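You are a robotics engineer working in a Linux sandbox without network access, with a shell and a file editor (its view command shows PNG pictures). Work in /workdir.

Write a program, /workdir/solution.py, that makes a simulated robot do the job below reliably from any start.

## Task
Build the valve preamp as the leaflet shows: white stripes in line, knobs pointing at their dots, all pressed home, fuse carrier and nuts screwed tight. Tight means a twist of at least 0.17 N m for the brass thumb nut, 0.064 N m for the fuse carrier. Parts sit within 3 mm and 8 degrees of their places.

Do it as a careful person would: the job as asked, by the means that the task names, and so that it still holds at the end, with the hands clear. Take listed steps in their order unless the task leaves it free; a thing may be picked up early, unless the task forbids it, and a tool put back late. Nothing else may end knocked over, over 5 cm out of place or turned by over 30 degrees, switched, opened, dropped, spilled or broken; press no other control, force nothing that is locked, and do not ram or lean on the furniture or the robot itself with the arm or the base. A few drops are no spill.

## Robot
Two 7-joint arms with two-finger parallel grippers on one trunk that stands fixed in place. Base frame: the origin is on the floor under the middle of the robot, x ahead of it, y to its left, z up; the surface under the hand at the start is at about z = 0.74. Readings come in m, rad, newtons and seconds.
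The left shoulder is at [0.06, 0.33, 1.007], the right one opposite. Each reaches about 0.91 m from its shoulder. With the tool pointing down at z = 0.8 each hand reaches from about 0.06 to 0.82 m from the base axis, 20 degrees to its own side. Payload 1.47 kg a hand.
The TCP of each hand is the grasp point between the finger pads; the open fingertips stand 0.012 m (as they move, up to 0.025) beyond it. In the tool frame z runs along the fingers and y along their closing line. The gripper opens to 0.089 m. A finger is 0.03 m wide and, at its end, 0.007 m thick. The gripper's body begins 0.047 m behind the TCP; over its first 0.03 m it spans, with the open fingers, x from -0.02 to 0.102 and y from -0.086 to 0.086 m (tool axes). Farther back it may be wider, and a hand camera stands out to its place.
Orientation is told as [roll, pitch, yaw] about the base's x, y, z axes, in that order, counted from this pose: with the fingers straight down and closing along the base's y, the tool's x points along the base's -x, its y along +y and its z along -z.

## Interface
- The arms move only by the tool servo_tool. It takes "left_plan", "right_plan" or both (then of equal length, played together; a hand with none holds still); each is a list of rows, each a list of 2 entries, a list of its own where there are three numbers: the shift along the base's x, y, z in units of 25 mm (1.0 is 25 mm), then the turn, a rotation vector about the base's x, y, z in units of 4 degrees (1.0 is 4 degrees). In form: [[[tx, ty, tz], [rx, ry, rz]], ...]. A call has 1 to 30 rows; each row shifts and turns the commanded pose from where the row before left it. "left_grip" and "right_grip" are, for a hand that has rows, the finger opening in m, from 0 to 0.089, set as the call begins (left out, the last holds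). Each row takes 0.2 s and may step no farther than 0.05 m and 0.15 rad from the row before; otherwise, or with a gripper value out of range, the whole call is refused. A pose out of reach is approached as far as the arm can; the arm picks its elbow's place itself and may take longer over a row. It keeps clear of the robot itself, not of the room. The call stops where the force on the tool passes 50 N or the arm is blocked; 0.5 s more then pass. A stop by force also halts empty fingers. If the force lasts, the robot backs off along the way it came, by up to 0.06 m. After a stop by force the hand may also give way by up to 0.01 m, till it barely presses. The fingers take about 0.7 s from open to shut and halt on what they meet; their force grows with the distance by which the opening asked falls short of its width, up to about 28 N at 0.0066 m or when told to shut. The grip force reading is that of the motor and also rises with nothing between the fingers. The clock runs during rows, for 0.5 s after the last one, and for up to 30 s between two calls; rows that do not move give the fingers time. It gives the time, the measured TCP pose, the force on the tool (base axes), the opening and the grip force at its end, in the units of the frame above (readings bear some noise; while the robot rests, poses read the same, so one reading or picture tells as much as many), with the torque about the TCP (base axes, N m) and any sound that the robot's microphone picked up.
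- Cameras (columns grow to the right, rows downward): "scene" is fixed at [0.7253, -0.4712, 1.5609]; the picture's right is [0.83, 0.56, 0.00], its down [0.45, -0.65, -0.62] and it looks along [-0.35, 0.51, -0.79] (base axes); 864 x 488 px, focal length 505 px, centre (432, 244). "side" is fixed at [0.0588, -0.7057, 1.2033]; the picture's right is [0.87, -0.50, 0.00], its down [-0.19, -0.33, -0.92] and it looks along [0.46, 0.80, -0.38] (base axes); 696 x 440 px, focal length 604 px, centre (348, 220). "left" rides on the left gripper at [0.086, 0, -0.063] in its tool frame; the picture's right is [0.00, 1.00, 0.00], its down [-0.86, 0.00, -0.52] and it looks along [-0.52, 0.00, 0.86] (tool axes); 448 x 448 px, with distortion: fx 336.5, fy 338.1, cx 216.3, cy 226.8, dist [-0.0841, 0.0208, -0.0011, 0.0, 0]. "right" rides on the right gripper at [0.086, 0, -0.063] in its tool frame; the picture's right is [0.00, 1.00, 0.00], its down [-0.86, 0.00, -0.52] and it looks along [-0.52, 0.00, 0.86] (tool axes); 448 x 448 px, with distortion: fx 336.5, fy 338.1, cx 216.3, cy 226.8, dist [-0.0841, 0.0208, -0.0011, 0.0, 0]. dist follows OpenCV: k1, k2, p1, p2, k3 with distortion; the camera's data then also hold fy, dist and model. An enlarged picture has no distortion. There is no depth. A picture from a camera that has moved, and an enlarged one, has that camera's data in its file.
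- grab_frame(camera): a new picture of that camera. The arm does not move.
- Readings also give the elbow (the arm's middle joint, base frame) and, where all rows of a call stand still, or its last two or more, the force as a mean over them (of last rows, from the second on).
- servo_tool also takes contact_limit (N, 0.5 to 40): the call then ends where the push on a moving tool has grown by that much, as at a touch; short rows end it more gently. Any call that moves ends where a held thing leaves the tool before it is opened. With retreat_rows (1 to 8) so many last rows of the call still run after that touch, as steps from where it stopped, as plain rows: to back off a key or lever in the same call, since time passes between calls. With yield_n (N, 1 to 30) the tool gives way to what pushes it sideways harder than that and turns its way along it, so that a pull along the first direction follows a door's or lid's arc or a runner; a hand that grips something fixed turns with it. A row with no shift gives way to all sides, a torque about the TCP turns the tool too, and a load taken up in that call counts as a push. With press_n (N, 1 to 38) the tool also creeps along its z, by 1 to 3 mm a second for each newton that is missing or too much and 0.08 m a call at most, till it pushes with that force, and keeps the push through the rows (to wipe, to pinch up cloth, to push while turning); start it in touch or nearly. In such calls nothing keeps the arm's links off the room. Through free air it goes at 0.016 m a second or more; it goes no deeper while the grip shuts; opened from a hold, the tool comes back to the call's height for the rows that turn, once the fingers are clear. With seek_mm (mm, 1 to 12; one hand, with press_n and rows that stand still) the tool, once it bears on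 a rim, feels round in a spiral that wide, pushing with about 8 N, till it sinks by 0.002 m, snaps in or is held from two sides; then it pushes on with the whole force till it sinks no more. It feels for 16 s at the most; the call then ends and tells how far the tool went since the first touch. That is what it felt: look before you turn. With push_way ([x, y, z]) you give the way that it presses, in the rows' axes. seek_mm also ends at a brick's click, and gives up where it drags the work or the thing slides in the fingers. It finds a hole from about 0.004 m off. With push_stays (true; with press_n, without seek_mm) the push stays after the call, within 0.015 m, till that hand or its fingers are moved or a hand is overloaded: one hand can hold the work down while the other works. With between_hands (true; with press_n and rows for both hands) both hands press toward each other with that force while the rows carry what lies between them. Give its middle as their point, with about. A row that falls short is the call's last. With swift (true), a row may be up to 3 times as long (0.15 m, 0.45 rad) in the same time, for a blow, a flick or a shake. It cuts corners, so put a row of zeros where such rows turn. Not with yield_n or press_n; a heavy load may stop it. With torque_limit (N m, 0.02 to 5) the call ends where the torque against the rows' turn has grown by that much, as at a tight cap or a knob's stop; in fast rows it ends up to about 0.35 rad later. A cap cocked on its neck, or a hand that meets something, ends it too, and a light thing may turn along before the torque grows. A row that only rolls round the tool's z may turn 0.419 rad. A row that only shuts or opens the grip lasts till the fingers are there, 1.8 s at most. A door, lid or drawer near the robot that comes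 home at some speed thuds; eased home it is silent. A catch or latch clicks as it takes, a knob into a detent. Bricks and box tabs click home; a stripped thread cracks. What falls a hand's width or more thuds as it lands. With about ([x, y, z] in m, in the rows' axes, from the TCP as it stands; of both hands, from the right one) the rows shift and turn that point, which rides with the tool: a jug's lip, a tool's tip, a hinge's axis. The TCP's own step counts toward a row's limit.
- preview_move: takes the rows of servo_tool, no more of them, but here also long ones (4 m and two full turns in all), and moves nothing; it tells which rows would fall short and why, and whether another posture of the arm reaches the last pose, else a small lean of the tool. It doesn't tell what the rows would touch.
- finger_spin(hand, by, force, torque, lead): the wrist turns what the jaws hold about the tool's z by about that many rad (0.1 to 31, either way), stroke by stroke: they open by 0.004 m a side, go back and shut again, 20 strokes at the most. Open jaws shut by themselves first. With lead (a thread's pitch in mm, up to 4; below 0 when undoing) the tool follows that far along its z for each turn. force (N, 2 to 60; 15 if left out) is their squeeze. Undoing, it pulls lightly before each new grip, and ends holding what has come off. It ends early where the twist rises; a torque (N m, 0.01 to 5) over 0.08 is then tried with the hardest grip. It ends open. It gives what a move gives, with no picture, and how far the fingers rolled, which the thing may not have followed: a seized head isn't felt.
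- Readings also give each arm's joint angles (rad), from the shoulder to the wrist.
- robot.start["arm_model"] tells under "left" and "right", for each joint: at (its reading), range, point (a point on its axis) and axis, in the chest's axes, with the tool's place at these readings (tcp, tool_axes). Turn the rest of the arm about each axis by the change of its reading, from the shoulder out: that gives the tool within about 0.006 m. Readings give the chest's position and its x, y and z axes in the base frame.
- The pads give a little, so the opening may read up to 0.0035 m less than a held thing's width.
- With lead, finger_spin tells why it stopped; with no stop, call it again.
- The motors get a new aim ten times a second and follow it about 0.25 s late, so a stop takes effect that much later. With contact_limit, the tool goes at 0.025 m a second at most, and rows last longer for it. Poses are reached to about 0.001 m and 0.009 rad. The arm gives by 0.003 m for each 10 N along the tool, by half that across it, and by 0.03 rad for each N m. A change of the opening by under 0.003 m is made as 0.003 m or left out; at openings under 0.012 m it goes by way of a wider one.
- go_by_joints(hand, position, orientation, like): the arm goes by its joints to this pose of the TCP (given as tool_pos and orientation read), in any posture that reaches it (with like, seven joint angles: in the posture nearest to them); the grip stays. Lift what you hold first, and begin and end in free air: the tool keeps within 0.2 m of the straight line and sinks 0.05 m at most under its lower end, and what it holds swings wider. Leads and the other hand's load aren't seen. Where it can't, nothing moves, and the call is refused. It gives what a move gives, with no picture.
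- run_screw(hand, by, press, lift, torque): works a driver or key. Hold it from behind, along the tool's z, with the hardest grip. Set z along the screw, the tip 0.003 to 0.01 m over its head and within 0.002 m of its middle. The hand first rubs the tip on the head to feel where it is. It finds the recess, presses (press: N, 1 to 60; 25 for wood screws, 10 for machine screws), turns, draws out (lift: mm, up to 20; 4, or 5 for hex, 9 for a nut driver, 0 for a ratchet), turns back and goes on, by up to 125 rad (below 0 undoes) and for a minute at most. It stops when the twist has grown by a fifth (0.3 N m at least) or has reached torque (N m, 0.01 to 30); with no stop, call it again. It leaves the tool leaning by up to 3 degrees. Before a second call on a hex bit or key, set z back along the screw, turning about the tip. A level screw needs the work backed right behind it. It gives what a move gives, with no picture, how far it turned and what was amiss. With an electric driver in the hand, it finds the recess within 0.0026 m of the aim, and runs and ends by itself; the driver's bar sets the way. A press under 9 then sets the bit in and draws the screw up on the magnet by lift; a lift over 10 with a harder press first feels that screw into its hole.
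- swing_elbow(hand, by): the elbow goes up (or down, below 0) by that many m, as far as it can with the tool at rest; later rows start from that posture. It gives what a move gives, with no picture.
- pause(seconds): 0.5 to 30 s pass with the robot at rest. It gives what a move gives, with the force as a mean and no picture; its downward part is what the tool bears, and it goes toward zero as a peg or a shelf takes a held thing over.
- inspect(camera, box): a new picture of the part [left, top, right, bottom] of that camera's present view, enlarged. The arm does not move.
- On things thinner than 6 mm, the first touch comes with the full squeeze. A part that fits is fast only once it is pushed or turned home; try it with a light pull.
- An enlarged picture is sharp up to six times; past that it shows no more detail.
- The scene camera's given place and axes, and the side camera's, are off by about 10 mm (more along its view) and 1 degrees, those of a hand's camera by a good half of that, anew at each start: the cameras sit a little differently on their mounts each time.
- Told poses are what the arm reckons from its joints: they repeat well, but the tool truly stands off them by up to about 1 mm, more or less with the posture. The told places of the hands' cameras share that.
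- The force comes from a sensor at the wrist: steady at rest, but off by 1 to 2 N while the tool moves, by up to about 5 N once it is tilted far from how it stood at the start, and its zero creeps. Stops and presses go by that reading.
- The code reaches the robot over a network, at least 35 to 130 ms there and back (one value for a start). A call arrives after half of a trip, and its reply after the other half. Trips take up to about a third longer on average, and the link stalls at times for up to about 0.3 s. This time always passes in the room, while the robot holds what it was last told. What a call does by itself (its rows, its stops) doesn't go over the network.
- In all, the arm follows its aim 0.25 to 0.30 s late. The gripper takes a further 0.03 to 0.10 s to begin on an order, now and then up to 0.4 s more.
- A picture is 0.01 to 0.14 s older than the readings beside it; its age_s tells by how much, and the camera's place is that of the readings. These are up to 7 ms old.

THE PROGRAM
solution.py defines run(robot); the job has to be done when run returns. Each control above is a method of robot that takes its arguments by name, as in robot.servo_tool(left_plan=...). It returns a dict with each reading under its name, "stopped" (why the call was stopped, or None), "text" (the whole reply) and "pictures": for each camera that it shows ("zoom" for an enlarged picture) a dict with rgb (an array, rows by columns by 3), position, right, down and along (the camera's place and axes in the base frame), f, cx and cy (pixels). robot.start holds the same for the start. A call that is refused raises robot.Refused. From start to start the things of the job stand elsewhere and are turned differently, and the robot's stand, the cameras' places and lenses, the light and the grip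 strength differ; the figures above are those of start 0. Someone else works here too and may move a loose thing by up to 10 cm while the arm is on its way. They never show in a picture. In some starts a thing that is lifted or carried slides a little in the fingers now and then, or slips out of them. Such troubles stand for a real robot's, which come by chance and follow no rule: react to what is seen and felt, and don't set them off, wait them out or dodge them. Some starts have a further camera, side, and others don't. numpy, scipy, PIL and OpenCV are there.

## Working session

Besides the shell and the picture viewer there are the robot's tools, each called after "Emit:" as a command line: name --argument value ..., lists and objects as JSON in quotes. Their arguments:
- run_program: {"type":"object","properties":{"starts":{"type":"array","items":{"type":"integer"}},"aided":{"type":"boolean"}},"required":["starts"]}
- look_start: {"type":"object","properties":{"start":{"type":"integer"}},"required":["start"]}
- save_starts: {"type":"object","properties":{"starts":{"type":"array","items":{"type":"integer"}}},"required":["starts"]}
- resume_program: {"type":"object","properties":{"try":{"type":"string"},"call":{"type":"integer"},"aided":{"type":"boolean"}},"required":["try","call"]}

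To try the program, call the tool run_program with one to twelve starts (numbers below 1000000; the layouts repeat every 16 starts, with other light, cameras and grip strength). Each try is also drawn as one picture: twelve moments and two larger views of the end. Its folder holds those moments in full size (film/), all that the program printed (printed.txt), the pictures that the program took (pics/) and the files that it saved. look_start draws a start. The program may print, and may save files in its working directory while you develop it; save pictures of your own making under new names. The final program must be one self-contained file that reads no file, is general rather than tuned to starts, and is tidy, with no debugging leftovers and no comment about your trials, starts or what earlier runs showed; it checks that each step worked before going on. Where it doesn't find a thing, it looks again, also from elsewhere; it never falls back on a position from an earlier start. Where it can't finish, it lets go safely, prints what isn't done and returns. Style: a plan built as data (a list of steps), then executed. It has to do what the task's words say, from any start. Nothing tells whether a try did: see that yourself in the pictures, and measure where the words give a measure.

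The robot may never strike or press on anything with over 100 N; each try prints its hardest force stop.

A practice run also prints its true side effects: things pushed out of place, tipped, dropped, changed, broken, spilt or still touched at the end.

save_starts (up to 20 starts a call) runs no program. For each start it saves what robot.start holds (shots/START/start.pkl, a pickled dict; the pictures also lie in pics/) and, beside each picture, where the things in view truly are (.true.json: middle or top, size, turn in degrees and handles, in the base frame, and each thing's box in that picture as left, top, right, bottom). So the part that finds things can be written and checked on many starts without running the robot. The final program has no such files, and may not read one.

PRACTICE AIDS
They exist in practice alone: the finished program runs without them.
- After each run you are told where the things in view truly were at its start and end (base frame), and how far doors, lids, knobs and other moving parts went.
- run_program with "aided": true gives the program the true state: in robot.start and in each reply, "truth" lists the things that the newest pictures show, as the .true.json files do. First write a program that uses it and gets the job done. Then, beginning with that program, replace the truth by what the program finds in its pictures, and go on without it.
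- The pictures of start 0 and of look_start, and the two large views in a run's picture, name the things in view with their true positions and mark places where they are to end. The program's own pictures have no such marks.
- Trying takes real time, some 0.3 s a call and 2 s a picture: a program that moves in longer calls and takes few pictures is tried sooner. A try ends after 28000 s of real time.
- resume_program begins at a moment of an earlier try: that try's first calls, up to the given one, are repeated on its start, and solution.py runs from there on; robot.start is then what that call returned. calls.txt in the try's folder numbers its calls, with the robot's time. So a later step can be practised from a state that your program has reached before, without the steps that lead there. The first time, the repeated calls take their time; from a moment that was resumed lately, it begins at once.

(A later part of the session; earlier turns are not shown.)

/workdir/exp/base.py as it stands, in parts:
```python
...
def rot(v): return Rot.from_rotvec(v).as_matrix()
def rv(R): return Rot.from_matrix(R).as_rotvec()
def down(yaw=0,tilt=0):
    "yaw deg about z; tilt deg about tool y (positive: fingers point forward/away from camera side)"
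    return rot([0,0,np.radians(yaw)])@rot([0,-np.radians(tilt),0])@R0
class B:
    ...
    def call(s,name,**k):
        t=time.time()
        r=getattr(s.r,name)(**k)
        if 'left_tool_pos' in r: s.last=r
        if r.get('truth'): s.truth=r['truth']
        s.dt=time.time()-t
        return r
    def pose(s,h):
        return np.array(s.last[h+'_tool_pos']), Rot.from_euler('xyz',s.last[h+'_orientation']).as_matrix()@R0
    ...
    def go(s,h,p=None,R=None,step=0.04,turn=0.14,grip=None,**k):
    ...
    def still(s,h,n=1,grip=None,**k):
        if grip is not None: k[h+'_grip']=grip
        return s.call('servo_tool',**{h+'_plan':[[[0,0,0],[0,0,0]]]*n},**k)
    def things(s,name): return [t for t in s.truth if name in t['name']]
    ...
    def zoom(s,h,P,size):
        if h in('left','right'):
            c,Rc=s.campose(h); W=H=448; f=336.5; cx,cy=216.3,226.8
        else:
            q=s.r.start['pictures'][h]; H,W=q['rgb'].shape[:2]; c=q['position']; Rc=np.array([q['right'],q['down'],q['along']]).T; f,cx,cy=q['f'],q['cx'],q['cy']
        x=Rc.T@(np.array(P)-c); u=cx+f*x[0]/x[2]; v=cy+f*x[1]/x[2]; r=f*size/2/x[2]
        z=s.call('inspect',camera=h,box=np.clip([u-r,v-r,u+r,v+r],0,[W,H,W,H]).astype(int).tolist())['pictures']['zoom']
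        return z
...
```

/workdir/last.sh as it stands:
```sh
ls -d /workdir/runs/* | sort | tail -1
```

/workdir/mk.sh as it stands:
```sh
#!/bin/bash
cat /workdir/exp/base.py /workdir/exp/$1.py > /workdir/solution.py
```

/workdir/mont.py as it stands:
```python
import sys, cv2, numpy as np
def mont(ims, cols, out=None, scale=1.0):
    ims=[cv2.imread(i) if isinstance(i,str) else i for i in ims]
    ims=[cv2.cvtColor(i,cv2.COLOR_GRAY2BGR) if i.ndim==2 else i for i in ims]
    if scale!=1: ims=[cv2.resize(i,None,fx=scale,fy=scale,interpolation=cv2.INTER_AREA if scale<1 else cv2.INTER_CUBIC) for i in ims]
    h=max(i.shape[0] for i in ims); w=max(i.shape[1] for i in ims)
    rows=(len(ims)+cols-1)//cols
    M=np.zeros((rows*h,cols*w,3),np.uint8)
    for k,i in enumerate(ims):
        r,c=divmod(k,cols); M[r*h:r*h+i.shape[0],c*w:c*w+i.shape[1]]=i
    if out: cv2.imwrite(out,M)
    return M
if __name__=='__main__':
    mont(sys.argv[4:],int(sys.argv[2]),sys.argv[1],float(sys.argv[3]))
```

View /workdir/v/a.png

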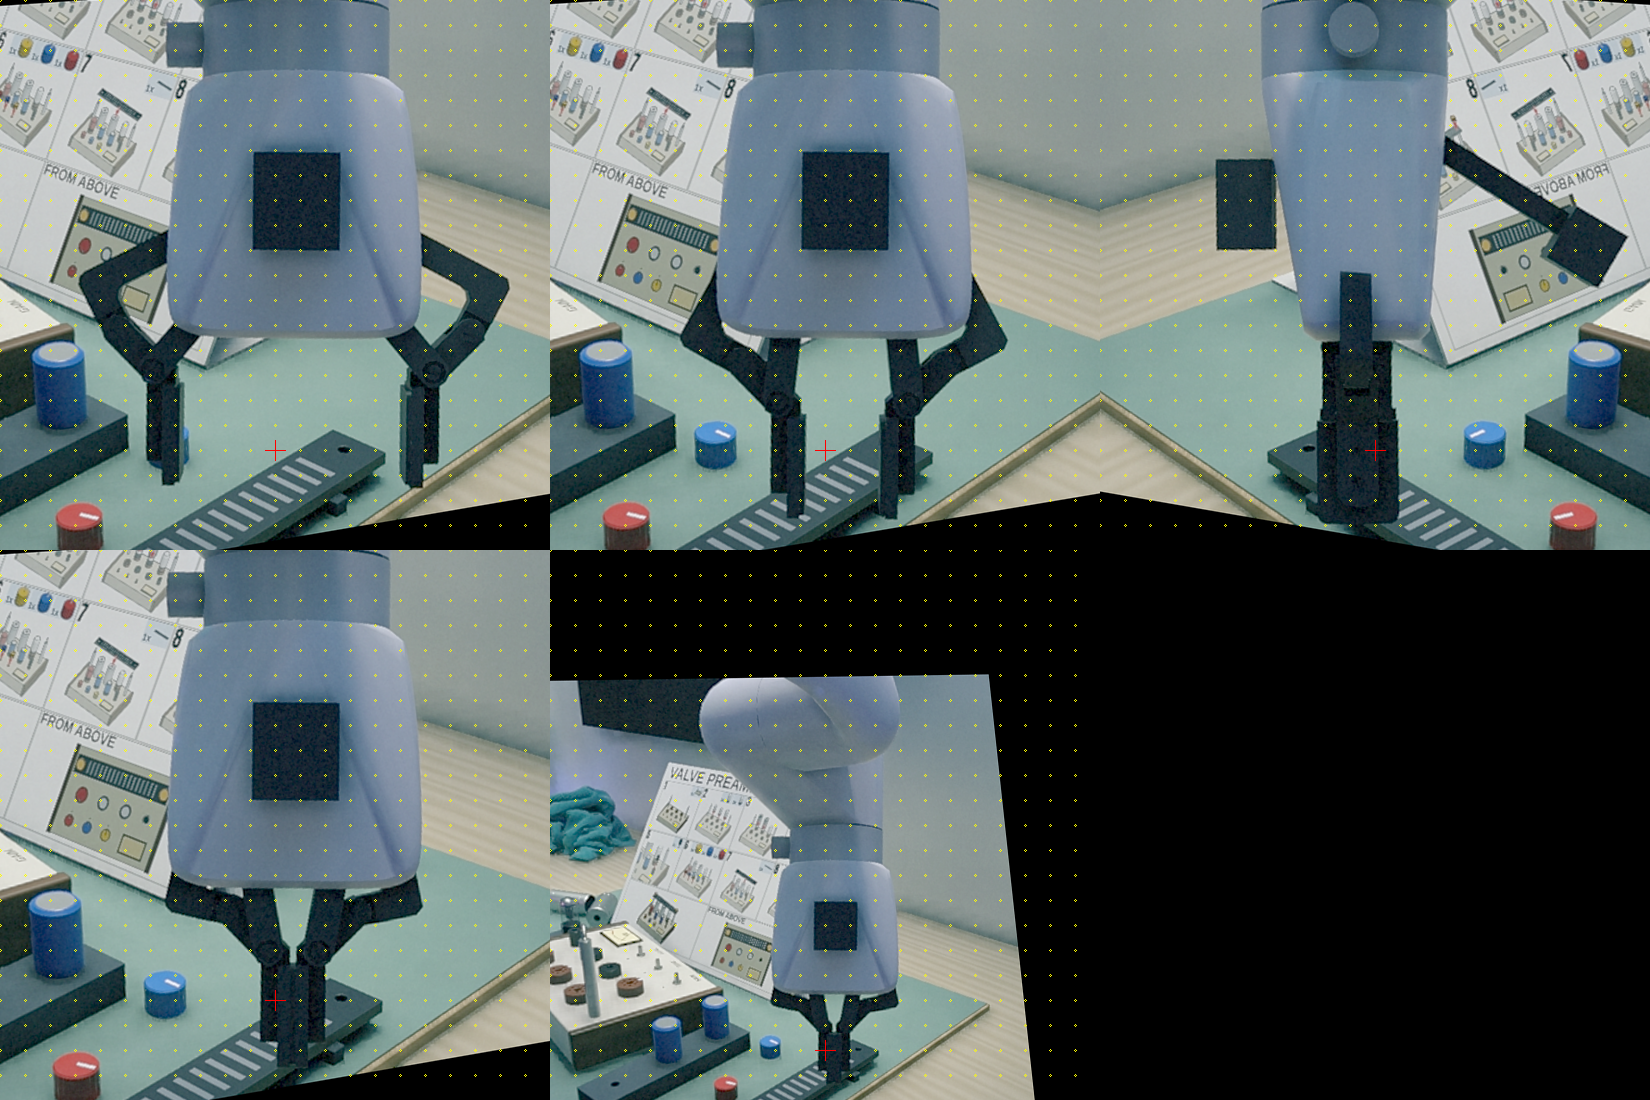

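```bash
cd /workdir
cat >> exp/base.py <<'E'
def Tch(b):
    ch=b.things('chassis')[0]; a=np.radians(ch['yaw']); Rz=rot([0,0,a])
    return (lambda x,y,z: np.array([ch['centre'][0],ch['centre'][1],0.752])+Rz@[x,y,z]), ch['yaw']
def fine(b,h,p,R):
    for i in range(3):
        p0,Ra=b.pose(h)
        if np.linalg.norm(p0-p)<0.0003 and np.linalg.norm(rv(R@Ra.T))<0.003: break
        b.go(h,p,R)
def travel(b,h,p,R,z=1.0):
    p0,Ra=b.pose(h)
    if p0[2]<z-0.01: b.go(h,[p0[0],p0[1],z])
    b.go(h,[p[0],p[1],z],R); b.go(h,p,R); fine(b,h,p,R)
def log(b,h,tag=''):
    r=b.last; extra=[l for l in r['text'].split('\n') if not l.startswith(('left_','right_','chest','time_s')) and 'joints allow' not in l]
    print(tag,'z',r[h+'_tool_pos'],'F',r[h+'_contact_force'],'M',r[h+'_wrist_torque'],'w',r[h+'_grip_width'],r[h+'_finger_force'],extra)
def pick(b,h,P,R,w):
    b.still(h,1,grip=min(w+0.02,0.089)); travel(b,h,P,R); b.still(h,3,grip=0); log(b,h,'grasp')
def steps(b,h,n,dz=0.001,lim=25):
    for i in range(n):
        r=b.call('servo_tool',**{h+'_plan':[[[0,0,-dz/0.025],[0,0,0]]]}); log(b,h,' step')
        if r[h+'_contact_force'][2]>lim: break
E
cat > exp/e4.py <<'E'
def run(robot):
    b=B(robot); b.verbose=False; ch,cy=Tch(b)
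    b.go('right',[0.33,-0.45,1.1]); h='left'
    sv=b.things('small valve'); lv=b.things('large valve')[0]
    for t,x,mode in ((sv[0],0,'steps'),(sv[1],-.07,'seek'),(lv,.07,'wrongkey')):
        top=t['foot_top_z'][1]; P=np.array([*t['centre'][:2],top-0.005]); R=down(90)
        pick(b,h,P,R,0.03); b.go(h,P+[0,0,0.1]); b.zoom(h,b.pose(h)[0]-[0,0,0.03],0.09)
        Q=ch(x,.058,.064+P[2]-0.755+0.004)
        if mode=='seek': Q+=[0.002,0.002,0]
        if mode=='wrongkey': R=down(110)
        travel(b,h,Q,R); b.zoom(h,ch(x,.058,.07),0.06); log(b,h,'above')
        if mode=='steps': steps(b,h,26)
        elif mode=='seek':
            b.go(h,Q-[0,0,0.02],step=0.001,contact_limit=3); log(b,h,'touch')
            b.still(h,3,press_n=25,seek_mm=4); log(b,h,'seek')
        else:
            steps(b,h,20,lim=10); b.zoom(h,ch(x,.058,.07),0.06)
            for k in range(6):
                b.call('servo_tool',left_plan=[[[0,0,0],[0,0,-1]]]*1,press_n=8); log(b,h,'turn')
            b.still(h,10,press_n=25); log(b,h,'press')
        b.zoom(h,ch(x,.058,.07),0.06)
        b.still(h,3,grip=0.045); log(b,h,'open'); b.go(h,b.pose(h)[0]+[0,0,0.08]); b.zoom(h,ch(x,.058,.09),0.1)
    print(b.things('valve'))
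E
./mk.sh e4
```

```text
(no output)
```

Emit:
run_program --starts '[13]' --aided true

```text
start 13: the program ran to its end; ended at 116 s after 113 calls; force stops 0; side effects: none; picture: runs/010_start13/film.png
truly, at the start (base frame, m): preamp chassis middle [0.522, 0.069, 0.834], turned -91.0 degrees; black valve guard middle [0.514, -0.291, 0.766], turned -1.0 degrees; small valve middle [0.487, 0.29, 0.791], turned -91.0 degrees; small valve middle [0.627, 0.287, 0.791], turned -91.0 degrees; large valve middle [0.557, 0.288, 0.799], turned -91.0 degrees; red input transformer middle [0.372, 0.109, 0.769], turned -171.0 degrees; blue capacitor middle [0.477, -0.15, 0.793], turned -91.0 degrees; screening can middle [0.692, 0.362, 0.771], turned 132.0 degrees; brass thumb nut middle [0.383, 0.385, 0.76], turned -127.0 degrees; blue capacitor middle [0.547, -0.152, 0.793], turned -91.0 degrees; screening can middle [0.601, 0.337, 0.771], turned -93.0 degrees; brass thumb nut middle [0.523, 0.336, 0.76], turned -42.0 degrees; fuse carrier middle [0.433, -0.193, 0.761], turned -118.0 degrees; red pointer knob middle [0.476, -0.22, 0.761], turned -79.0 degrees; blue pointer knob middle [0.587, -0.231, 0.761], turned -154.0 degrees; yellow pointer knob middle [0.364, -0.232, 0.761], turned -171.0 degrees
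truly, at the end (base frame, m): preamp chassis middle [0.522, 0.069, 0.834], turned -91.0 degrees; black valve guard middle [0.514, -0.291, 0.766], turned -1.0 degrees; small valve middle [0.581, 0.068, 0.844], turned -91.0 degrees; small valve middle [0.582, 0.138, 0.839], turned -91.0 degrees; large valve middle [0.579, -0.003, 0.848], turned -96.0 degrees; red input transformer middle [0.372, 0.109, 0.769], turned -171.0 degrees; blue capacitor middle [0.477, -0.15, 0.793], turned -91.0 degrees; screening can middle [0.692, 0.362, 0.771], turned 132.0 degrees; brass thumb nut middle [0.383, 0.385, 0.76], turned -127.0 degrees; blue capacitor middle [0.547, -0.152, 0.793], turned -91.0 degrees; screening can middle [0.601, 0.337, 0.771], turned -93.0 degrees; brass thumb nut middle [0.523, 0.336, 0.76], turned -42.0 degrees; fuse carrier middle [0.433, -0.194, 0.761], turned -118.0 degrees; red pointer knob middle [0.476, -0.22, 0.761], turned -79.0 degrees; blue pointer knob middle [0.587, -0.231, 0.761], turned -154.0 degrees; yellow pointer knob middle [0.364, -0.232, 0.761], turned -171.0 degrees
0328 28.4 []
 step z [0.5781, -0.0018, 0.9018] F [-0.1, -0.1, -0.5] M [0.03, -0.01, 0.0] w 0.0328 28.0 []
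 step z [0.5786, -0.0018, 0.9006] F [0.0, 0.1, -0.6] M [-0.01, -0.01, 0.0] w 0.0328 27.7 []
 step z [0.5786, -0.0018, 0.9002] F [0.0, 0.1, -0.5] M [-0.01, 0.01, 0.0] w 0.0328 28.1 []
 step z [0.5783, -0.0017, 0.8991] F [0.1, 0.2, 0.0] M [-0.02, -0.02, 0.0] w 0.0328 28.2 []
 step z [0.5784, -0.0015, 0.8986] F [0.0, 0.3, 1.0] M [0.0, 0.0, 0.0] w 0.0328 28.6 []
 step z [0.5784, -0.0015, 0.8984] F [-0.1, 0.3, 2.1] M [0.0, 0.03, 0.0] w 0.0328 27.5 []
 step z [0.5783, -0.0016, 0.8971] F [-0.5, 0.0, 2.6] M [0.04, 0.0, 0.0] w 0.0328 28.1 []
 step z [0.5783, -0.0016, 0.8969] F [-0.9, 0.4, 3.9] M [0.03, 0.03, 0.0] w 0.0328 27.8 []
 step z [0.5784, -0.0016, 0.8969] F [-1.2, 0.6, 5.6] M [0.08, 0.12, 0.0] w 0.0328 28.0 []
 step z [0.5785, -0.0016, 0.8969] F [-1.9, 1.0, 7.1] M [0.09, 0.15, 0.0] w 0.0328 27.8 []
 step z [0.5786, -0.0016, 0.8969] F [-2.3, 1.4, 8.3] M [0.14, 0.18, -0.01] w 0.0328 27.9 []
 step z [0.5786, -0.0017, 0.8969] F [-2.9, 1.9, 9.9] M [0.11, 0.25, 0.0] w 0.0328 28.4 []
 step z [0.5788, -0.0018, 0.8969] F [-3.5, 2.0, 11.3] M [0.18, 0.29, -0.01] w 0.0328 27.8 []
turn z [0.5787, -0.0018, 0.8969] F [-1.5, 0.3, 8.1] M [-0.02, 0.11, 0.03] w 0.0328 27.6 []
turn z [0.5786, -0.0017, 0.8969] F [-1.5, 0.4, 8.0] M [-0.02, 0.11, 0.03] w 0.0328 28.4 []
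turn z [0.5784, -0.0021, 0.894] F [-0.8, 0.7, 4.4] M [0.04, 0.07, 0.0] w 0.0328 27.8 []
turn z [0.5781, -0.0024, 0.8931] F [-1.2, 0.6, 4.5] M [0.04, 0.08, 0.0] w 0.0328 28.0 []
turn z [0.578, -0.0023, 0.8928] F [-1.2, 0.9, 5.0] M [0.02, 0.05, 0.0] w 0.0328 27.7 []
turn z [0.5783, -0.0021, 0.8927] F [-1.4, 0.9, 6.4] M [0.08, 0.15, 0.0] w 0.0328 28.6 []
press z [0.579, -0.0027, 0.8864] F [-9.4, 4.9, 25.8] M [0.18, 0.49, -0.02] w 0.0328 27.7 ['heard: snap']
open z [0.5789, -0.0027, 0.8864] F [0.0, -0.1, 0.0] M [0.02, 0.0, 0.0] w 0.0447 0.1 []
[{'name': 'black valve guard', 'centre': [0.514, -0.291, 0.766], 'size': [0.272, 0.04, 0.008], 'yaw': -1.0, 'tilt': 0, 'foot_top_z': [0.762, 0.77]}, {'name': 'small valve', 'centre': [0.581, 0.068, 0.844], 'size': [0.031, 0.031, 0.073], 'yaw': -91.0, 'tilt': 0, 'foot_top_z': [0.808, 0.881]}, {'name': 'small valve', 'centre': [0.582, 0.138, 0.839], 'size': [0.031, 0.031, 0.073], 'yaw': -91.0, 'tilt': 0, 'foot_top_z': [0.803, 0.876]}, {'name': 'large valve', 'centre': [0.579, -0.003, 0.848], 'size': [0.033, 0.033, 0.089], 'yaw': -96.0, 'tilt': 1, 'foot_top_z': [0.803, 0.892]}]
```

```bash
cd /workdir; d=$(./last.sh); head -32 $d/printed.txt | cut -c1-260; python3 mont.py v/a.png 4 0.9 $d/pics/*zoom.png
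```

```text
grasp z [0.487, 0.2907, 0.8223] F [-0.1, 0.0, 0.0] M [0.03, -0.01, 0.0] w 0.0276 28.0 []
above z [0.5799, 0.0691, 0.8871] F [0.1, -0.1, -0.4] M [0.03, 0.01, 0.0] w 0.0276 28.1 []
 step z [0.5801, 0.0691, 0.8861] F [0.2, 0.0, -0.4] M [0.01, 0.02, 0.0] w 0.0276 27.6 []
 step z [0.5801, 0.0692, 0.8849] F [0.1, 0.1, -0.4] M [-0.01, 0.01, 0.01] w 0.0276 27.7 []
 step z [0.5802, 0.0691, 0.885] F [0.0, 0.2, -0.4] M [-0.03, -0.01, 0.01] w 0.0276 27.7 []
 step z [0.5801, 0.0687, 0.8839] F [-0.1, -0.1, -0.2] M [0.01, -0.02, 0.0] w 0.0276 28.2 []
 step z [0.5802, 0.0692, 0.8828] F [-0.1, 0.4, 0.0] M [0.04, -0.03, 0.01] w 0.0276 28.0 []
 step z [0.5802, 0.0692, 0.8823] F [-0.3, 0.5, 1.3] M [0.04, 0.02, 0.0] w 0.0276 28.0 []
 step z [0.5801, 0.0692, 0.8819] F [-0.5, 0.3, 2.1] M [0.04, 0.04, 0.0] w 0.0276 27.9 []
 step z [0.58, 0.0692, 0.8817] F [-1.3, 0.5, 3.9] M [0.05, 0.07, 0.01] w 0.0276 28.1 []
 step z [0.58, 0.0692, 0.8802] F [-1.0, 0.5, 3.5] M [0.03, 0.06, 0.01] w 0.0276 28.0 []
 step z [0.5799, 0.0692, 0.8786] F [-0.7, 0.3, 3.2] M [0.05, 0.06, 0.01] w 0.0276 27.8 []
 step z [0.5799, 0.0692, 0.8784] F [-0.7, 0.3, 3.6] M [0.07, 0.08, 0.0] w 0.0276 28.0 []
 step z [0.5799, 0.0692, 0.8778] F [-1.1, 0.5, 4.8] M [0.07, 0.1, 0.0] w 0.0276 28.0 []
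 step z [0.5799, 0.0692, 0.8775] F [-1.4, 0.6, 5.3] M [0.08, 0.11, 0.0] w 0.0276 28.1 []
 step z [0.5799, 0.0691, 0.8772] F [-1.9, 0.9, 6.3] M [0.08, 0.14, 0.0] w 0.0276 27.7 []
 step z [0.5799, 0.0691, 0.8764] F [-2.1, 0.9, 7.0] M [0.1, 0.16, 0.0] w 0.0276 28.2 []
 step z [0.5799, 0.0691, 0.8762] F [-2.8, 1.2, 8.6] M [0.09, 0.2, 0.0] w 0.0276 27.7 []
 step z [0.58, 0.0691, 0.8759] F [-3.4, 1.2, 9.9] M [0.14, 0.24, -0.01] w 0.0276 27.6 []
 step z [0.58, 0.0691, 0.8759] F [-3.5, 1.4, 10.1] M [0.13, 0.24, 0.0] w 0.0276 27.3 []
 step z [0.5802, 0.0693, 0.8757] F [-4.3, 1.7, 11.7] M [0.13, 0.29, -0.01] w 0.0276 27.9 []
 step z [0.5803, 0.0693, 0.8754] F [-5.0, 1.9, 13.4] M [0.15, 0.34, -0.01] w 0.0276 27.5 []
 step z [0.5803, 0.0693, 0.8752] F [-5.8, 2.1, 15.1] M [0.16, 0.39, -0.01] w 0.0276 28.2 []
 step z [0.5804, 0.0693, 0.875] F [-6.5, 2.4, 16.8] M [0.17, 0.43, -0.01] w 0.0276 28.0 []
 step z [0.5804, 0.0692, 0.8749] F [-6.5, 2.3, 16.5] M [0.18, 0.42, -0.01] w 0.0276 27.5 []
 step z [0.5805, 0.0692, 0.8747] F [-7.3, 2.6, 18.4] M [0.18, 0.47, -0.01] w 0.0276 27.7 []
 step z [0.5806, 0.0691, 0.8745] F [-7.7, 2.6, 19.8] M [0.2, 0.5, -0.01] w 0.0276 27.6 []
 step z [0.5806, 0.069, 0.8741] F [-8.2, 3.0, 21.4] M [0.19, 0.51, -0.02] w 0.0276 27.8 []
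open z [0.5818, 0.0687, 0.8736] F [-0.1, 0.0, -0.2] M [0.02, -0.02, 0.01] w 0.0452 0.1 []
grasp z [0.6269, 0.2875, 0.8229] F [-0.4, 0.3, 2.4] M [0.03, 0.07, 0.0] w 0.0276 27.6 []
above z [0.5828, 0.1389, 0.888] F [-0.2, 0.1, -0.3] M [0.0, -0.02, 0.01] w 0.0276 28.4 []
STOPPED stopped in row 7 (left hand): the force on the tool changed by as much as was asked; the commanded pose now lies on the row's line, as far along as the tool got
```

```bash
cd /workdir; d=$(./last.sh); sed -n 33,37p $d/printed.txt | cut -c1-500
```

```text
touch z [0.5832, 0.1403, 0.8837] F [0.2, -0.1, 0.0] M [0.02, 0.01, 0.0] w 0.0276 28.1 ["stopped in row 7 (left hand): the force on the tool changed by as much as was asked; the commanded pose now lies on the row's line, as far along as the tool got"]
seek z [0.581, 0.1388, 0.8706] F [0.5, -0.1, -0.1] M [0.0, -0.05, 0.01] w 0.0276 27.8 ['the left tool went since the first touch: [-0.0024, -0.0015, -0.0131]', 'heard: snap', 'stopped in row 3 (left hand): it sank and bears again, or is held from two sides; the commanded pose is now the measured one']
open z [0.581, 0.1388, 0.8706] F [-0.1, 0.1, 0.0] M [-0.01, -0.01, 0.0] w 0.0452 0.0 []
grasp z [0.5574, 0.2882, 0.8389] F [0.0, 0.1, 0.0] M [-0.01, -0.03, 0.01] w 0.0328 27.9 []
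above z [0.5782, -0.0015, 0.9042] F [-0.4, 0.4, -0.5] M [-0.03, -0.04, 0.0] w 0.0328 27.7 []
```

View /workdir/v/a.png

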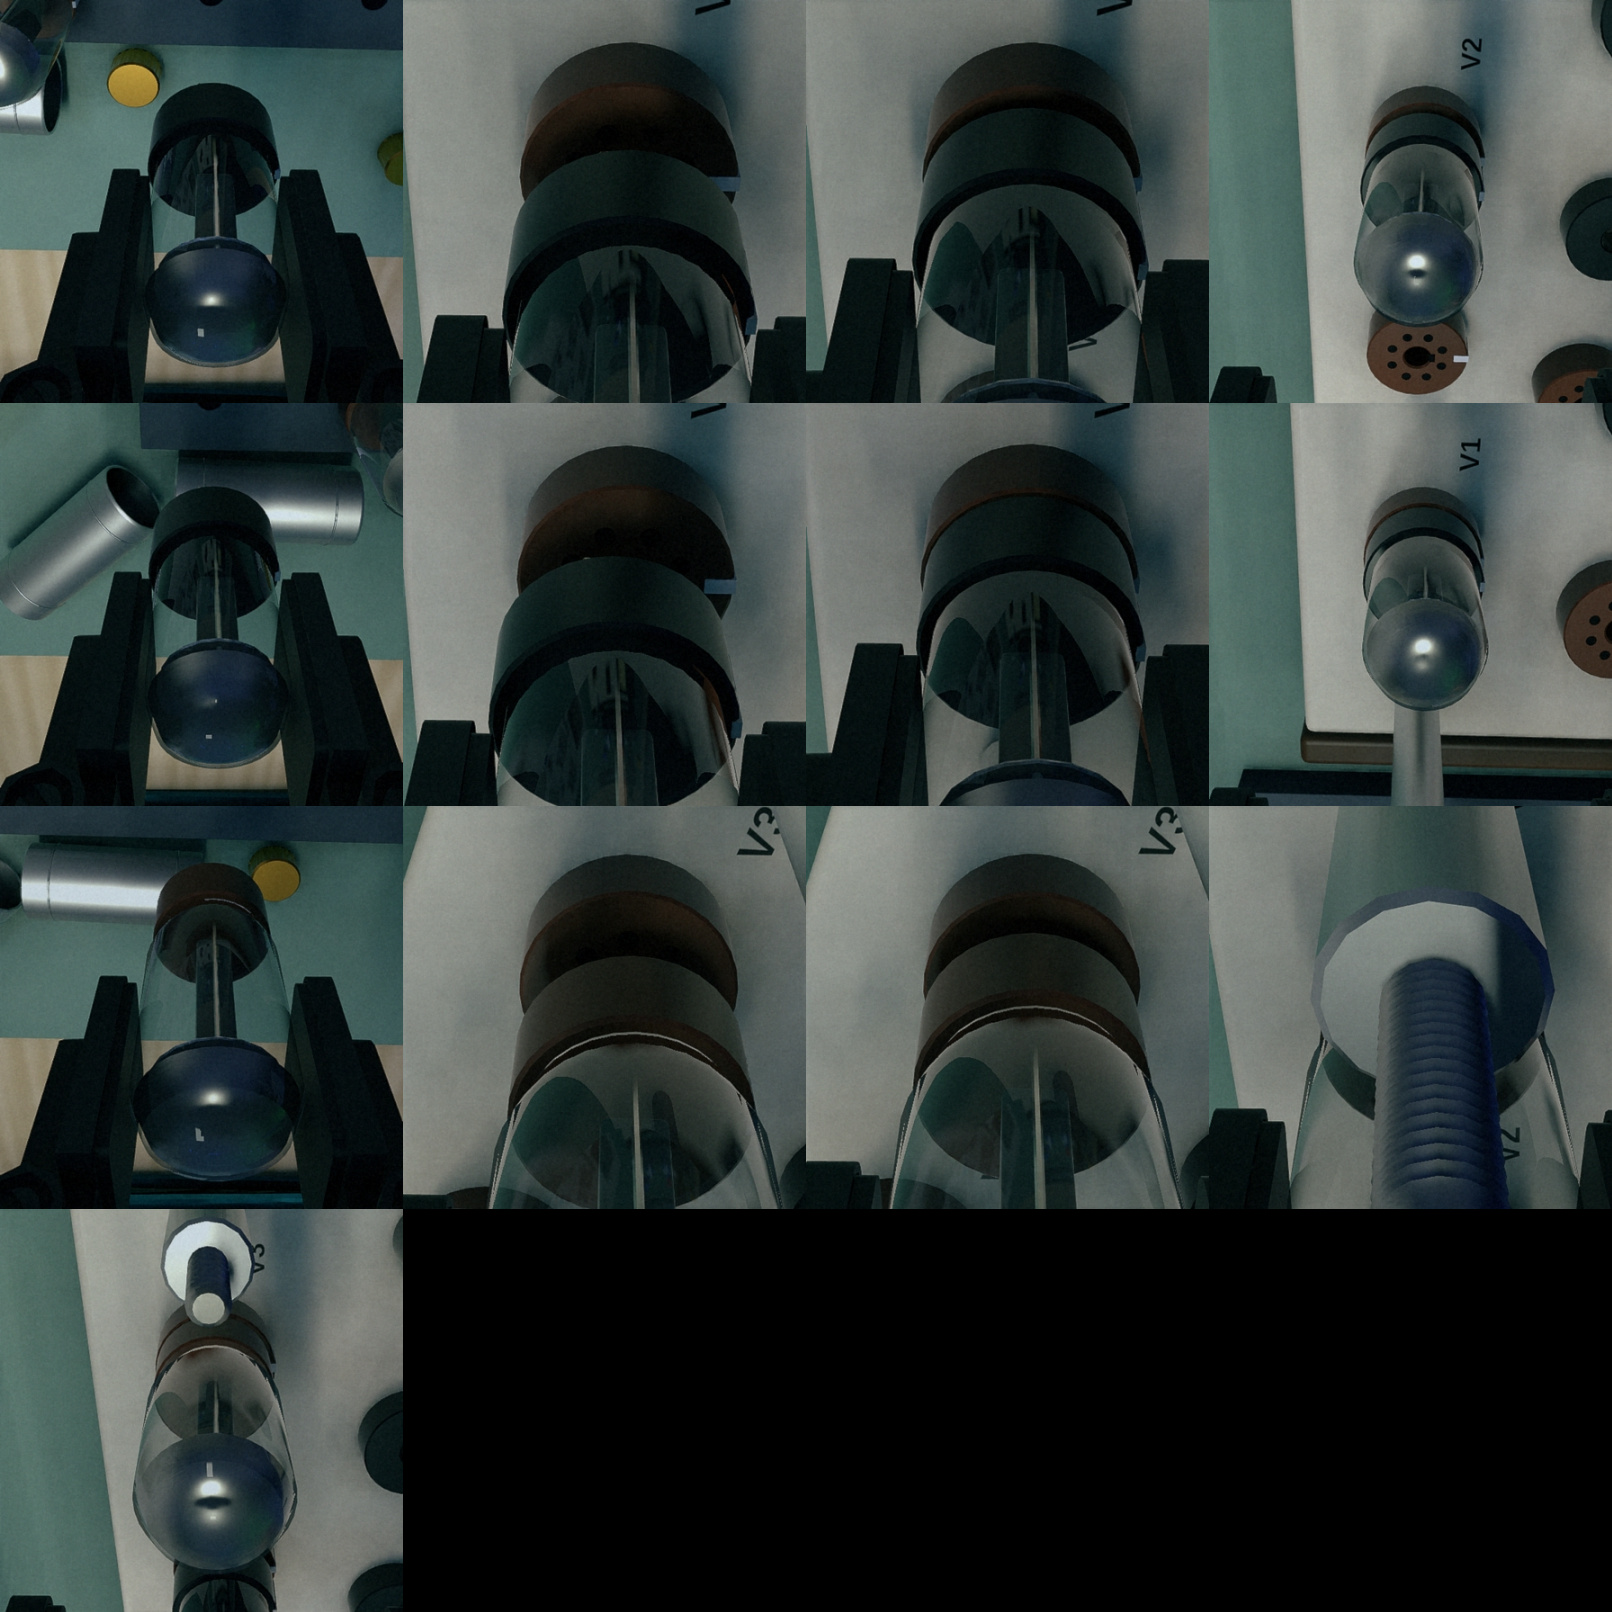

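```bash
cd /workdir
cat > exp/e5.py <<'E'
def seek(b,h,Q,n=25,mm=4):
    b.go(h,Q-[0,0,0.02],step=0.001,contact_limit=3); log(b,h,'touch')
    b.still(h,3,press_n=n,seek_mm=mm); log(b,h,'seek')
def leave(b,h,w,P):
    b.still(h,3,grip=w); log(b,h,'open'); b.go(h,b.pose(h)[0]+[0,0,0.06]); b.zoom(h,P,0.07)
def run(robot):
    b=B(robot); b.verbose=False; ch,cy=Tch(b); T=b.truth
    th=lambda n:[t for t in T if n in t['name']]
    b.go('left',[0.33,0.5,1.1]); h='right'
    t=th('capacitor')[0]; P=np.array([*t['centre'][:2],0.82+0.002]); R=down(-45)
    pick(b,h,P,R,0.03); Q=ch(.04,0,.062+P[2]-0.765+0.004); travel(b,h,Q,R); b.zoom(h,ch(.04,0,.07),0.06); seek(b,h,Q); leave(b,h,0.045,ch(.04,0,.08))
    t=th('blue pointer')[0]; P=np.array([*t['centre'][:2],0.752+0.028]); R=down(-39-90)
    pick(b,h,P,R,0.025); R=down(-39-90-141-90+360); Q=ch(-.045,-.058,.075+0.028); travel(b,h,Q,R); b.zoom(h,ch(-.045,-.058,.07),0.06); seek(b,h,Q); leave(b,h,0.04,ch(-.045,-.058,.06))
    t=th('fuse')[0]; P=np.array([*t['centre'][:2],0.793+0.011]); R=down(-90)
    pick(b,h,P,R,0.019); Q=ch(.1,0,.074+P[2]-0.755+0.004); travel(b,h,Q,R); b.zoom(h,ch(.1,0,.08),0.06); seek(b,h,Q,8,3); b.zoom(h,ch(.1,0,.08),0.06)
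    for i in range(4):
        r=b.call('finger_spin',hand=h,by=12,torque=0.08,lead=1.0); log(b,h,'spin'); print(r['right_joint angles'])
        if 'twist' in r['text']: break
    leave(b,h,0.04,ch(.1,0,.08))
    t=th('guard')[0]; P=np.array([*t['centre'][:2],0.757+0.024]); R=down(0)
    pick(b,h,P,R,0.04); R=down(-90); Q=ch(0,.058,.165+P[2]-0.762+0.004); travel(b,h,Q,R); b.zoom(h,ch(0,.058,.16),0.2); log(b,h,'above')
    seek(b,h,Q,10,4); leave(b,h,0.06,ch(0,.058,.15))
    b.go(h,[0.33,-0.45,1.1]); h='left'
    for t,x,tq in zip(th('nut'),(-.12,.12),(0.2,0.3)):
        P=np.array([*t['centre'][:2],0.752+0.028]); R=down(60)
        pick(b,h,P,R,0.025); Q=ch(x,.058,.165+0.028+0.004); travel(b,h,Q,R); b.zoom(h,ch(x,.058,.165),0.06); seek(b,h,Q,8,3)
        for i in range(4):
            r=b.call('finger_spin',hand=h,by=25,torque=tq,lead=1.0); log(b,h,'spin'); print(r['left_joint angles'])
            if 'twist' in r['text']: break
        leave(b,h,0.04,ch(x,.058,.16))
E
./mk.sh e5
```

```text
(no output)
```

Emit:
run_program --starts '[7]' --aided true

```text
start 7: the program ran to its end; ended at 507 s after 128 calls; force stops 3, the hardest at 58 N; side effects: none; picture: runs/011_start7/film.png
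truly, at the start (base frame, m): preamp chassis middle [0.544, 0.119, 0.834], turned -90.0 degrees; black valve guard middle [0.547, -0.241, 0.766], turned 0.0 degrees; small valve middle [0.502, 0.339, 0.791], turned -90.0 degrees; small valve middle [0.635, 0.296, 0.786], turned -167.0 degrees; large valve middle [0.572, 0.34, 0.799], turned -90.0 degrees; red input transformer middle [0.402, 0.488, 0.769], turned 140.0 degrees; blue capacitor middle [0.506, -0.101, 0.793], turned -90.0 degrees; screening can middle [0.597, 0.468, 0.77], turned -98.0 degrees; brass thumb nut middle [0.455, 0.377, 0.76], turned 43.0 degrees; blue capacitor middle [0.576, -0.1, 0.793], turned -90.0 degrees; screening can middle [0.558, 0.414, 0.771], turned 123.0 degrees; brass thumb nut middle [0.497, 0.409, 0.76], turned -90.0 degrees; fuse carrier middle [0.436, -0.102, 0.774], turned -90.0 degrees; red pointer knob middle [0.498, -0.311, 0.752], turned -171.0 degrees; blue pointer knob middle [0.547, -0.149, 0.761], turned 141.0 degrees; yellow pointer knob middle [0.377, -0.181, 0.761], turned 174.0 degrees
truly, at the end (base frame, m): preamp chassis middle [0.549, 0.117, 0.834], turned -92.0 degrees; black valve guard middle [0.608, 0.115, 0.902], turned -92.0 degrees; small valve middle [0.504, 0.338, 0.791], turned -92.0 degrees; small valve middle [0.643, 0.293, 0.784], turned -174.0 degrees; large valve middle [0.572, 0.339, 0.799], turned -90.0 degrees; red input transformer middle [0.402, 0.488, 0.769], turned 140.0 degrees; blue capacitor middle [0.548, 0.077, 0.831], turned -92.0 degrees; screening can middle [0.614, 0.669, 0.759], turned -89.0 degrees; brass thumb nut middle [0.455, 0.376, 0.76], turned 43.0 degrees; blue capacitor middle [0.576, -0.101, 0.793],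 turned -90.0 degrees; screening can middle [0.538, 0.447, 0.771], turned 118.0 degrees; brass thumb nut middle [0.502, 0.4, 0.76], turned -93.0 degrees; fuse carrier middle [0.546, 0.017, 0.827], turned -99.0 degrees; red pointer knob middle [0.498, -0.311, 0.752], turned -171.0 degrees; blue pointer knob middle [0.539, -0.147, 0.761], turned 125.0 degrees; yellow pointer knob middle [0.377, -0.181, 0.761], turned 174.0 degrees
.2] M [-0.03, 0.02, 0.02] w 0.0129 0.1 ['stops so far: 3, the hardest at 58 N', 'fingers rolled: 18.85', 'strokes: 7']
[-0.195, 0.291, 0.393, 1.792, -0.122, 1.066, -2.744]
open z [0.6002, 0.2443, 0.9354] F [0.2, 0.2, -0.2] M [-0.02, 0.04, 0.02] w 0.04 0.2 ['stops so far: 3, the hardest at 58 N']
grasp z [0.4972, 0.41, 0.7806] F [-0.2, 1.3, 6.1] M [-0.02, -0.04, 0.03] w 0.0356 14.7 ['stops so far: 3, the hardest at 58 N']
STOPPED stopped in row 2 (left hand): the held thing left the tool; the commanded pose is now the measured one
STOPPED stopped in row 16 (left hand): the force on the tool changed by as much as was asked; the commanded pose now lies on the row's line, as far along as the tool got
touch z [0.6017, -0.001, 0.9345] F [0.2, 0.2, -0.1] M [-0.03, 0.03, 0.01] w 0.0364 11.7 ['stops so far: 3, the hardest at 58 N', "stopped in row 16 (left hand): the force on the tool changed by as much as was asked; the commanded pose now lies on the row's line, as far along as the tool got"]
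seek z [0.5966, 0.0013, 0.9292] F [-1.0, 0.2, 1.4] M [-0.05, 0.03, 0.01] w 0.0367 10.0 ['the left tool went since the first touch: [-0.0049, 0.0024, -0.0052]', 'stops so far: 3, the hardest at 58 N', 'stopped in row 3 (left hand): it sank and bears again, or is held from two sides; the commanded pose is now the measured one']
spin z [0.5971, 0.0022, 0.9294] F [0.3, 0.1, 0.3] M [-0.03, 0.02, 0.03] w 0.0367 9.7 ['stops so far: 3, the hardest at 58 N', 'fingers rolled: 0.0', 'strokes: 0', 'stopped: the jaws are shut, and hold nothing']
[0.255, 0.63, 0.424, 1.321, -0.253, 1.253, -1.412]
spin z [0.5971, 0.0022, 0.9294] F [0.3, 0.4, 0.6] M [-0.04, 0.01, 0.02] w 0.0367 9.7 ['stops so far: 3, the hardest at 58 N', 'fingers rolled: 0.0', 'strokes: 0', 'stopped: the jaws are shut, and hold nothing']
[0.255, 0.63, 0.424, 1.321, -0.253, 1.253, -1.412]
spin z [0.5971, 0.0022, 0.9294] F [0.3, 0.4, 0.6] M [-0.03, 0.02, 0.02] w 0.0367 9.9 ['stops so far: 3, the hardest at 58 N', 'fingers rolled: 0.0', 'strokes: 0', 'stopped: the jaws are shut, and hold nothing']
[0.255, 0.63, 0.424, 1.321, -0.253, 1.253, -1.412]
spin z [0.5971, 0.0022, 0.9294] F [0.2, 0.5, 0.6] M [-0.04, 0.0, 0.03] w 0.0367 9.7 ['stops so far: 3, the hardest at 58 N', 'fingers rolled: 0.0', 'strokes: 0', 'stopped: the jaws are shut, and hold nothing']
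[0.255, 0.63, 0.424, 1.321, -0.253, 1.253, -1.412]
open z [0.5968, 0.002, 0.9305] F [-1.3, 1.2, 2.0] M [-0.06, 0.03, 0.0] w 0.0417 0.1 ['stops so far: 3, the hardest at 58 N']
```

```bash
cd /workdir; d=$(./last.sh); grep -v STOPPED $d/printed.txt | sed 's/the force on the tool changed.*got//' | cut -c1-600 | head -30; python3 mont.py v/a.png 5 0.75 $d/pics/*zoom.png
```

```text
grasp z [0.5068, -0.1013, 0.8218] F [0.1, 0.1, 0.0] M [-0.01, 0.0, 0.0] w 0.0288 28.0 []
touch z [0.544, 0.0797, 0.8706] F [-0.1, 0.0, 0.5] M [0.01, -0.03, 0.0] w 0.0288 27.8 ["stopped in row 8 (right hand): "]
seek z [0.5454, 0.079, 0.8597] F [0.2, 0.4, 0.3] M [0.0, -0.06, -0.01] w 0.0288 27.6 ['the right tool went since the first touch: [0.0012, -0.0007, -0.0108]', 'heard: snap', 'stopped in row 3 (right hand): it sank and bears again, or is held from two sides; the commanded pose is now the measured one']
open z [0.5454, 0.079, 0.8598] F [0.0, 0.3, 0.1] M [-0.04, -0.01, 0.0] w 0.0448 0.1 []
grasp z [0.5449, -0.1522, 0.7781] F [2.4, -0.4, 6.1] M [-0.04, -0.04, 0.0] w 0.0272 20.4 []
touch z [0.4863, 0.1634, 0.8355] F [-0.2, 0.2, 0.2] M [-0.03, -0.04, 0.0] w 0.0272 20.6 []
seek z [0.493, 0.1714, 0.8276] F [-3.5, 2.0, 6.5] M [0.14, 0.05, 0.05] w 0.0272 20.1 ['the right tool went since the first touch: [0.0065, 0.0074, -0.0001]']
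open z [0.4931, 0.1715, 0.8285] F [-0.2, 1.3, 2.5] M [0.01, 0.0, 0.0] w 0.0417 0.0 []
grasp z [0.4354, -0.1022, 0.8035] F [0.0, 0.1, 0.1] M [-0.01, 0.01, 0.0] w 0.0188 28.3 []
touch z [0.5442, 0.0187, 0.8692] F [1.1, 0.0, 0.3] M [-0.02, -0.05, 0.0] w 0.0188 27.6 ["stopped in row 11 (right hand): "]
seek z [0.5443, 0.0184, 0.8569] F [2.4, 0.3, 0.4] M [0.02, 0.01, 0.0] w 0.0188 28.2 ['the right tool went since the first touch: [-0.0001, -0.0003, 0.0]', 'stopped in row 3 (right hand): it sank and bears again, or is held from two sides; the commanded pose is now the measured one']
spin z [0.5441, 0.0188, 0.8569] F [-0.4, 0.3, 0.0] M [-0.04, -0.06, 0.01] w 0.0288 0.1 ['fingers rolled: 0.017', 'strokes: 2', 'stopped: the twist at the wrist rose to the torque asked for']
[0.801, 0.543, -0.209, 1.635, 0.115, 0.976, -0.867]
open z [0.5441, 0.0188, 0.8569] F [-0.3, 0.1, 0.1] M [-0.01, -0.03, 0.0] w 0.0395 0.1 []
grasp z [0.5474, -0.2411, 0.781] F [-0.3, -0.1, 3.8] M [-0.03, 0.39, 0.04] w 0.04 27.4 []
above z [0.6011, 0.1176, 0.9402] F [-0.1, 0.1, -1.5] M [-0.01, -0.02, 0.0] w 0.04 27.1 ['right hand out of reach, approached as far as the arm can: row 1 (row 1: the arm is stretched; short by 0.005 m and 0.017 rad)']
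touch z [0.5999, 0.1175, 0.9365] F [-0.3, -0.1, -0.6] M [-0.11, -0.04, -0.01] w 0.04 27.2 ["stopped in row 7 (right hand): "]
seek z [0.5998, 0.1192, 0.9301] F [1.5, 3.8, 3.2] M [-0.25, -0.05, -0.13] w 0.04 27.6 ['right hand out of reach, approached as far as the arm can: row 3 (row 3: the arm is stretched; short by 0.0 m and 0.0 rad)', 'the right tool went since the first touch: [0.0, 0.0021, -0.0061]']
open z [0.5997, 0.1193, 0.93] F [-0.2, 0.3, 0.3] M [-0.03, -0.03, 0.0] w 0.0599 0.0 []
grasp z [0.4604, 0.3805, 0.7931] F [-0.8, 1.0, 0.6] M [-0.08, -0.1, 0.03] w 0.0148 0.4 ['stops so far: 3, the hardest at 58 N', 'stopped in row 1 (left hand): the force on the tool passed its limit at 50 N (the readings are from after the stop); the commanded pose is now the measured one']
touch z [0.603, 0.2392, 0.9332] F [-0.2, -0.3, 0.8] M [0.03, -0.01, 0.02] w 0.0143 0.1 ['stops so far: 3, the hardest at 58 N', "stopped in row 19 (left hand): "]
seek z [0.6064, 0.2418, 0.9311] F [-3.6, 0.0, 8.0] M [0.06, 0.07, -0.02] w 0.0148 0.6 ['the left tool went since the first touch: [0.0027, 0.0031, -0.0018]', 'stops so far: 3, the hardest at 58 N']
spin z [0.6021, 0.2415, 0.9319] F [0.1, -0.2, 0.0] M [0.03, 0.02, 0.01] w 0.0129 0.1 ['stops so far: 3, the hardest at 58 N', 'fingers rolled: 16.406', 'strokes: 8']
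[0.038, 0.291, 0.14, 1.777, -0.052, 1.072, -2.433]
spin z [0.6004, 0.2415, 0.9331] F [0.1, -0.1, 0.1] M [0.01, 0.03, 0.02] w 0.0129 0.2 ['stops so far: 3, the hardest at 58 N', 'fingers rolled: 19.199', 'strokes: 7']
[-0.159, 0.298, 0.361, 1.784, -0.122, 1.073, -2.731]
spin z [0.5991, 0.2428, 0.9354] F [0.1, 0.2, -0.1] M [-0.03, 0.03, 0.02] w 0.0129 0.1 ['stops so far: 3, the hardest at 58 N', 'fingers rolled: 15.708', 'strokes: 8']
[-0.19, 0.298, 0.394, 1.778, -0.131, 1.087, -2.733]
spin z [0.6002, 0.2442, 0.9354] F [0.1, 0.2, -0.2] M [-0.03, 0.02, 0.02] w 0.0129 0.1 ['stops so far: 3, the hardest at 58 N', 'fingers rolled: 18.85', 'strokes: 7']
[-0.195, 0.291, 0.393, 1.792, -0.122, 1.066, -2.744]
```

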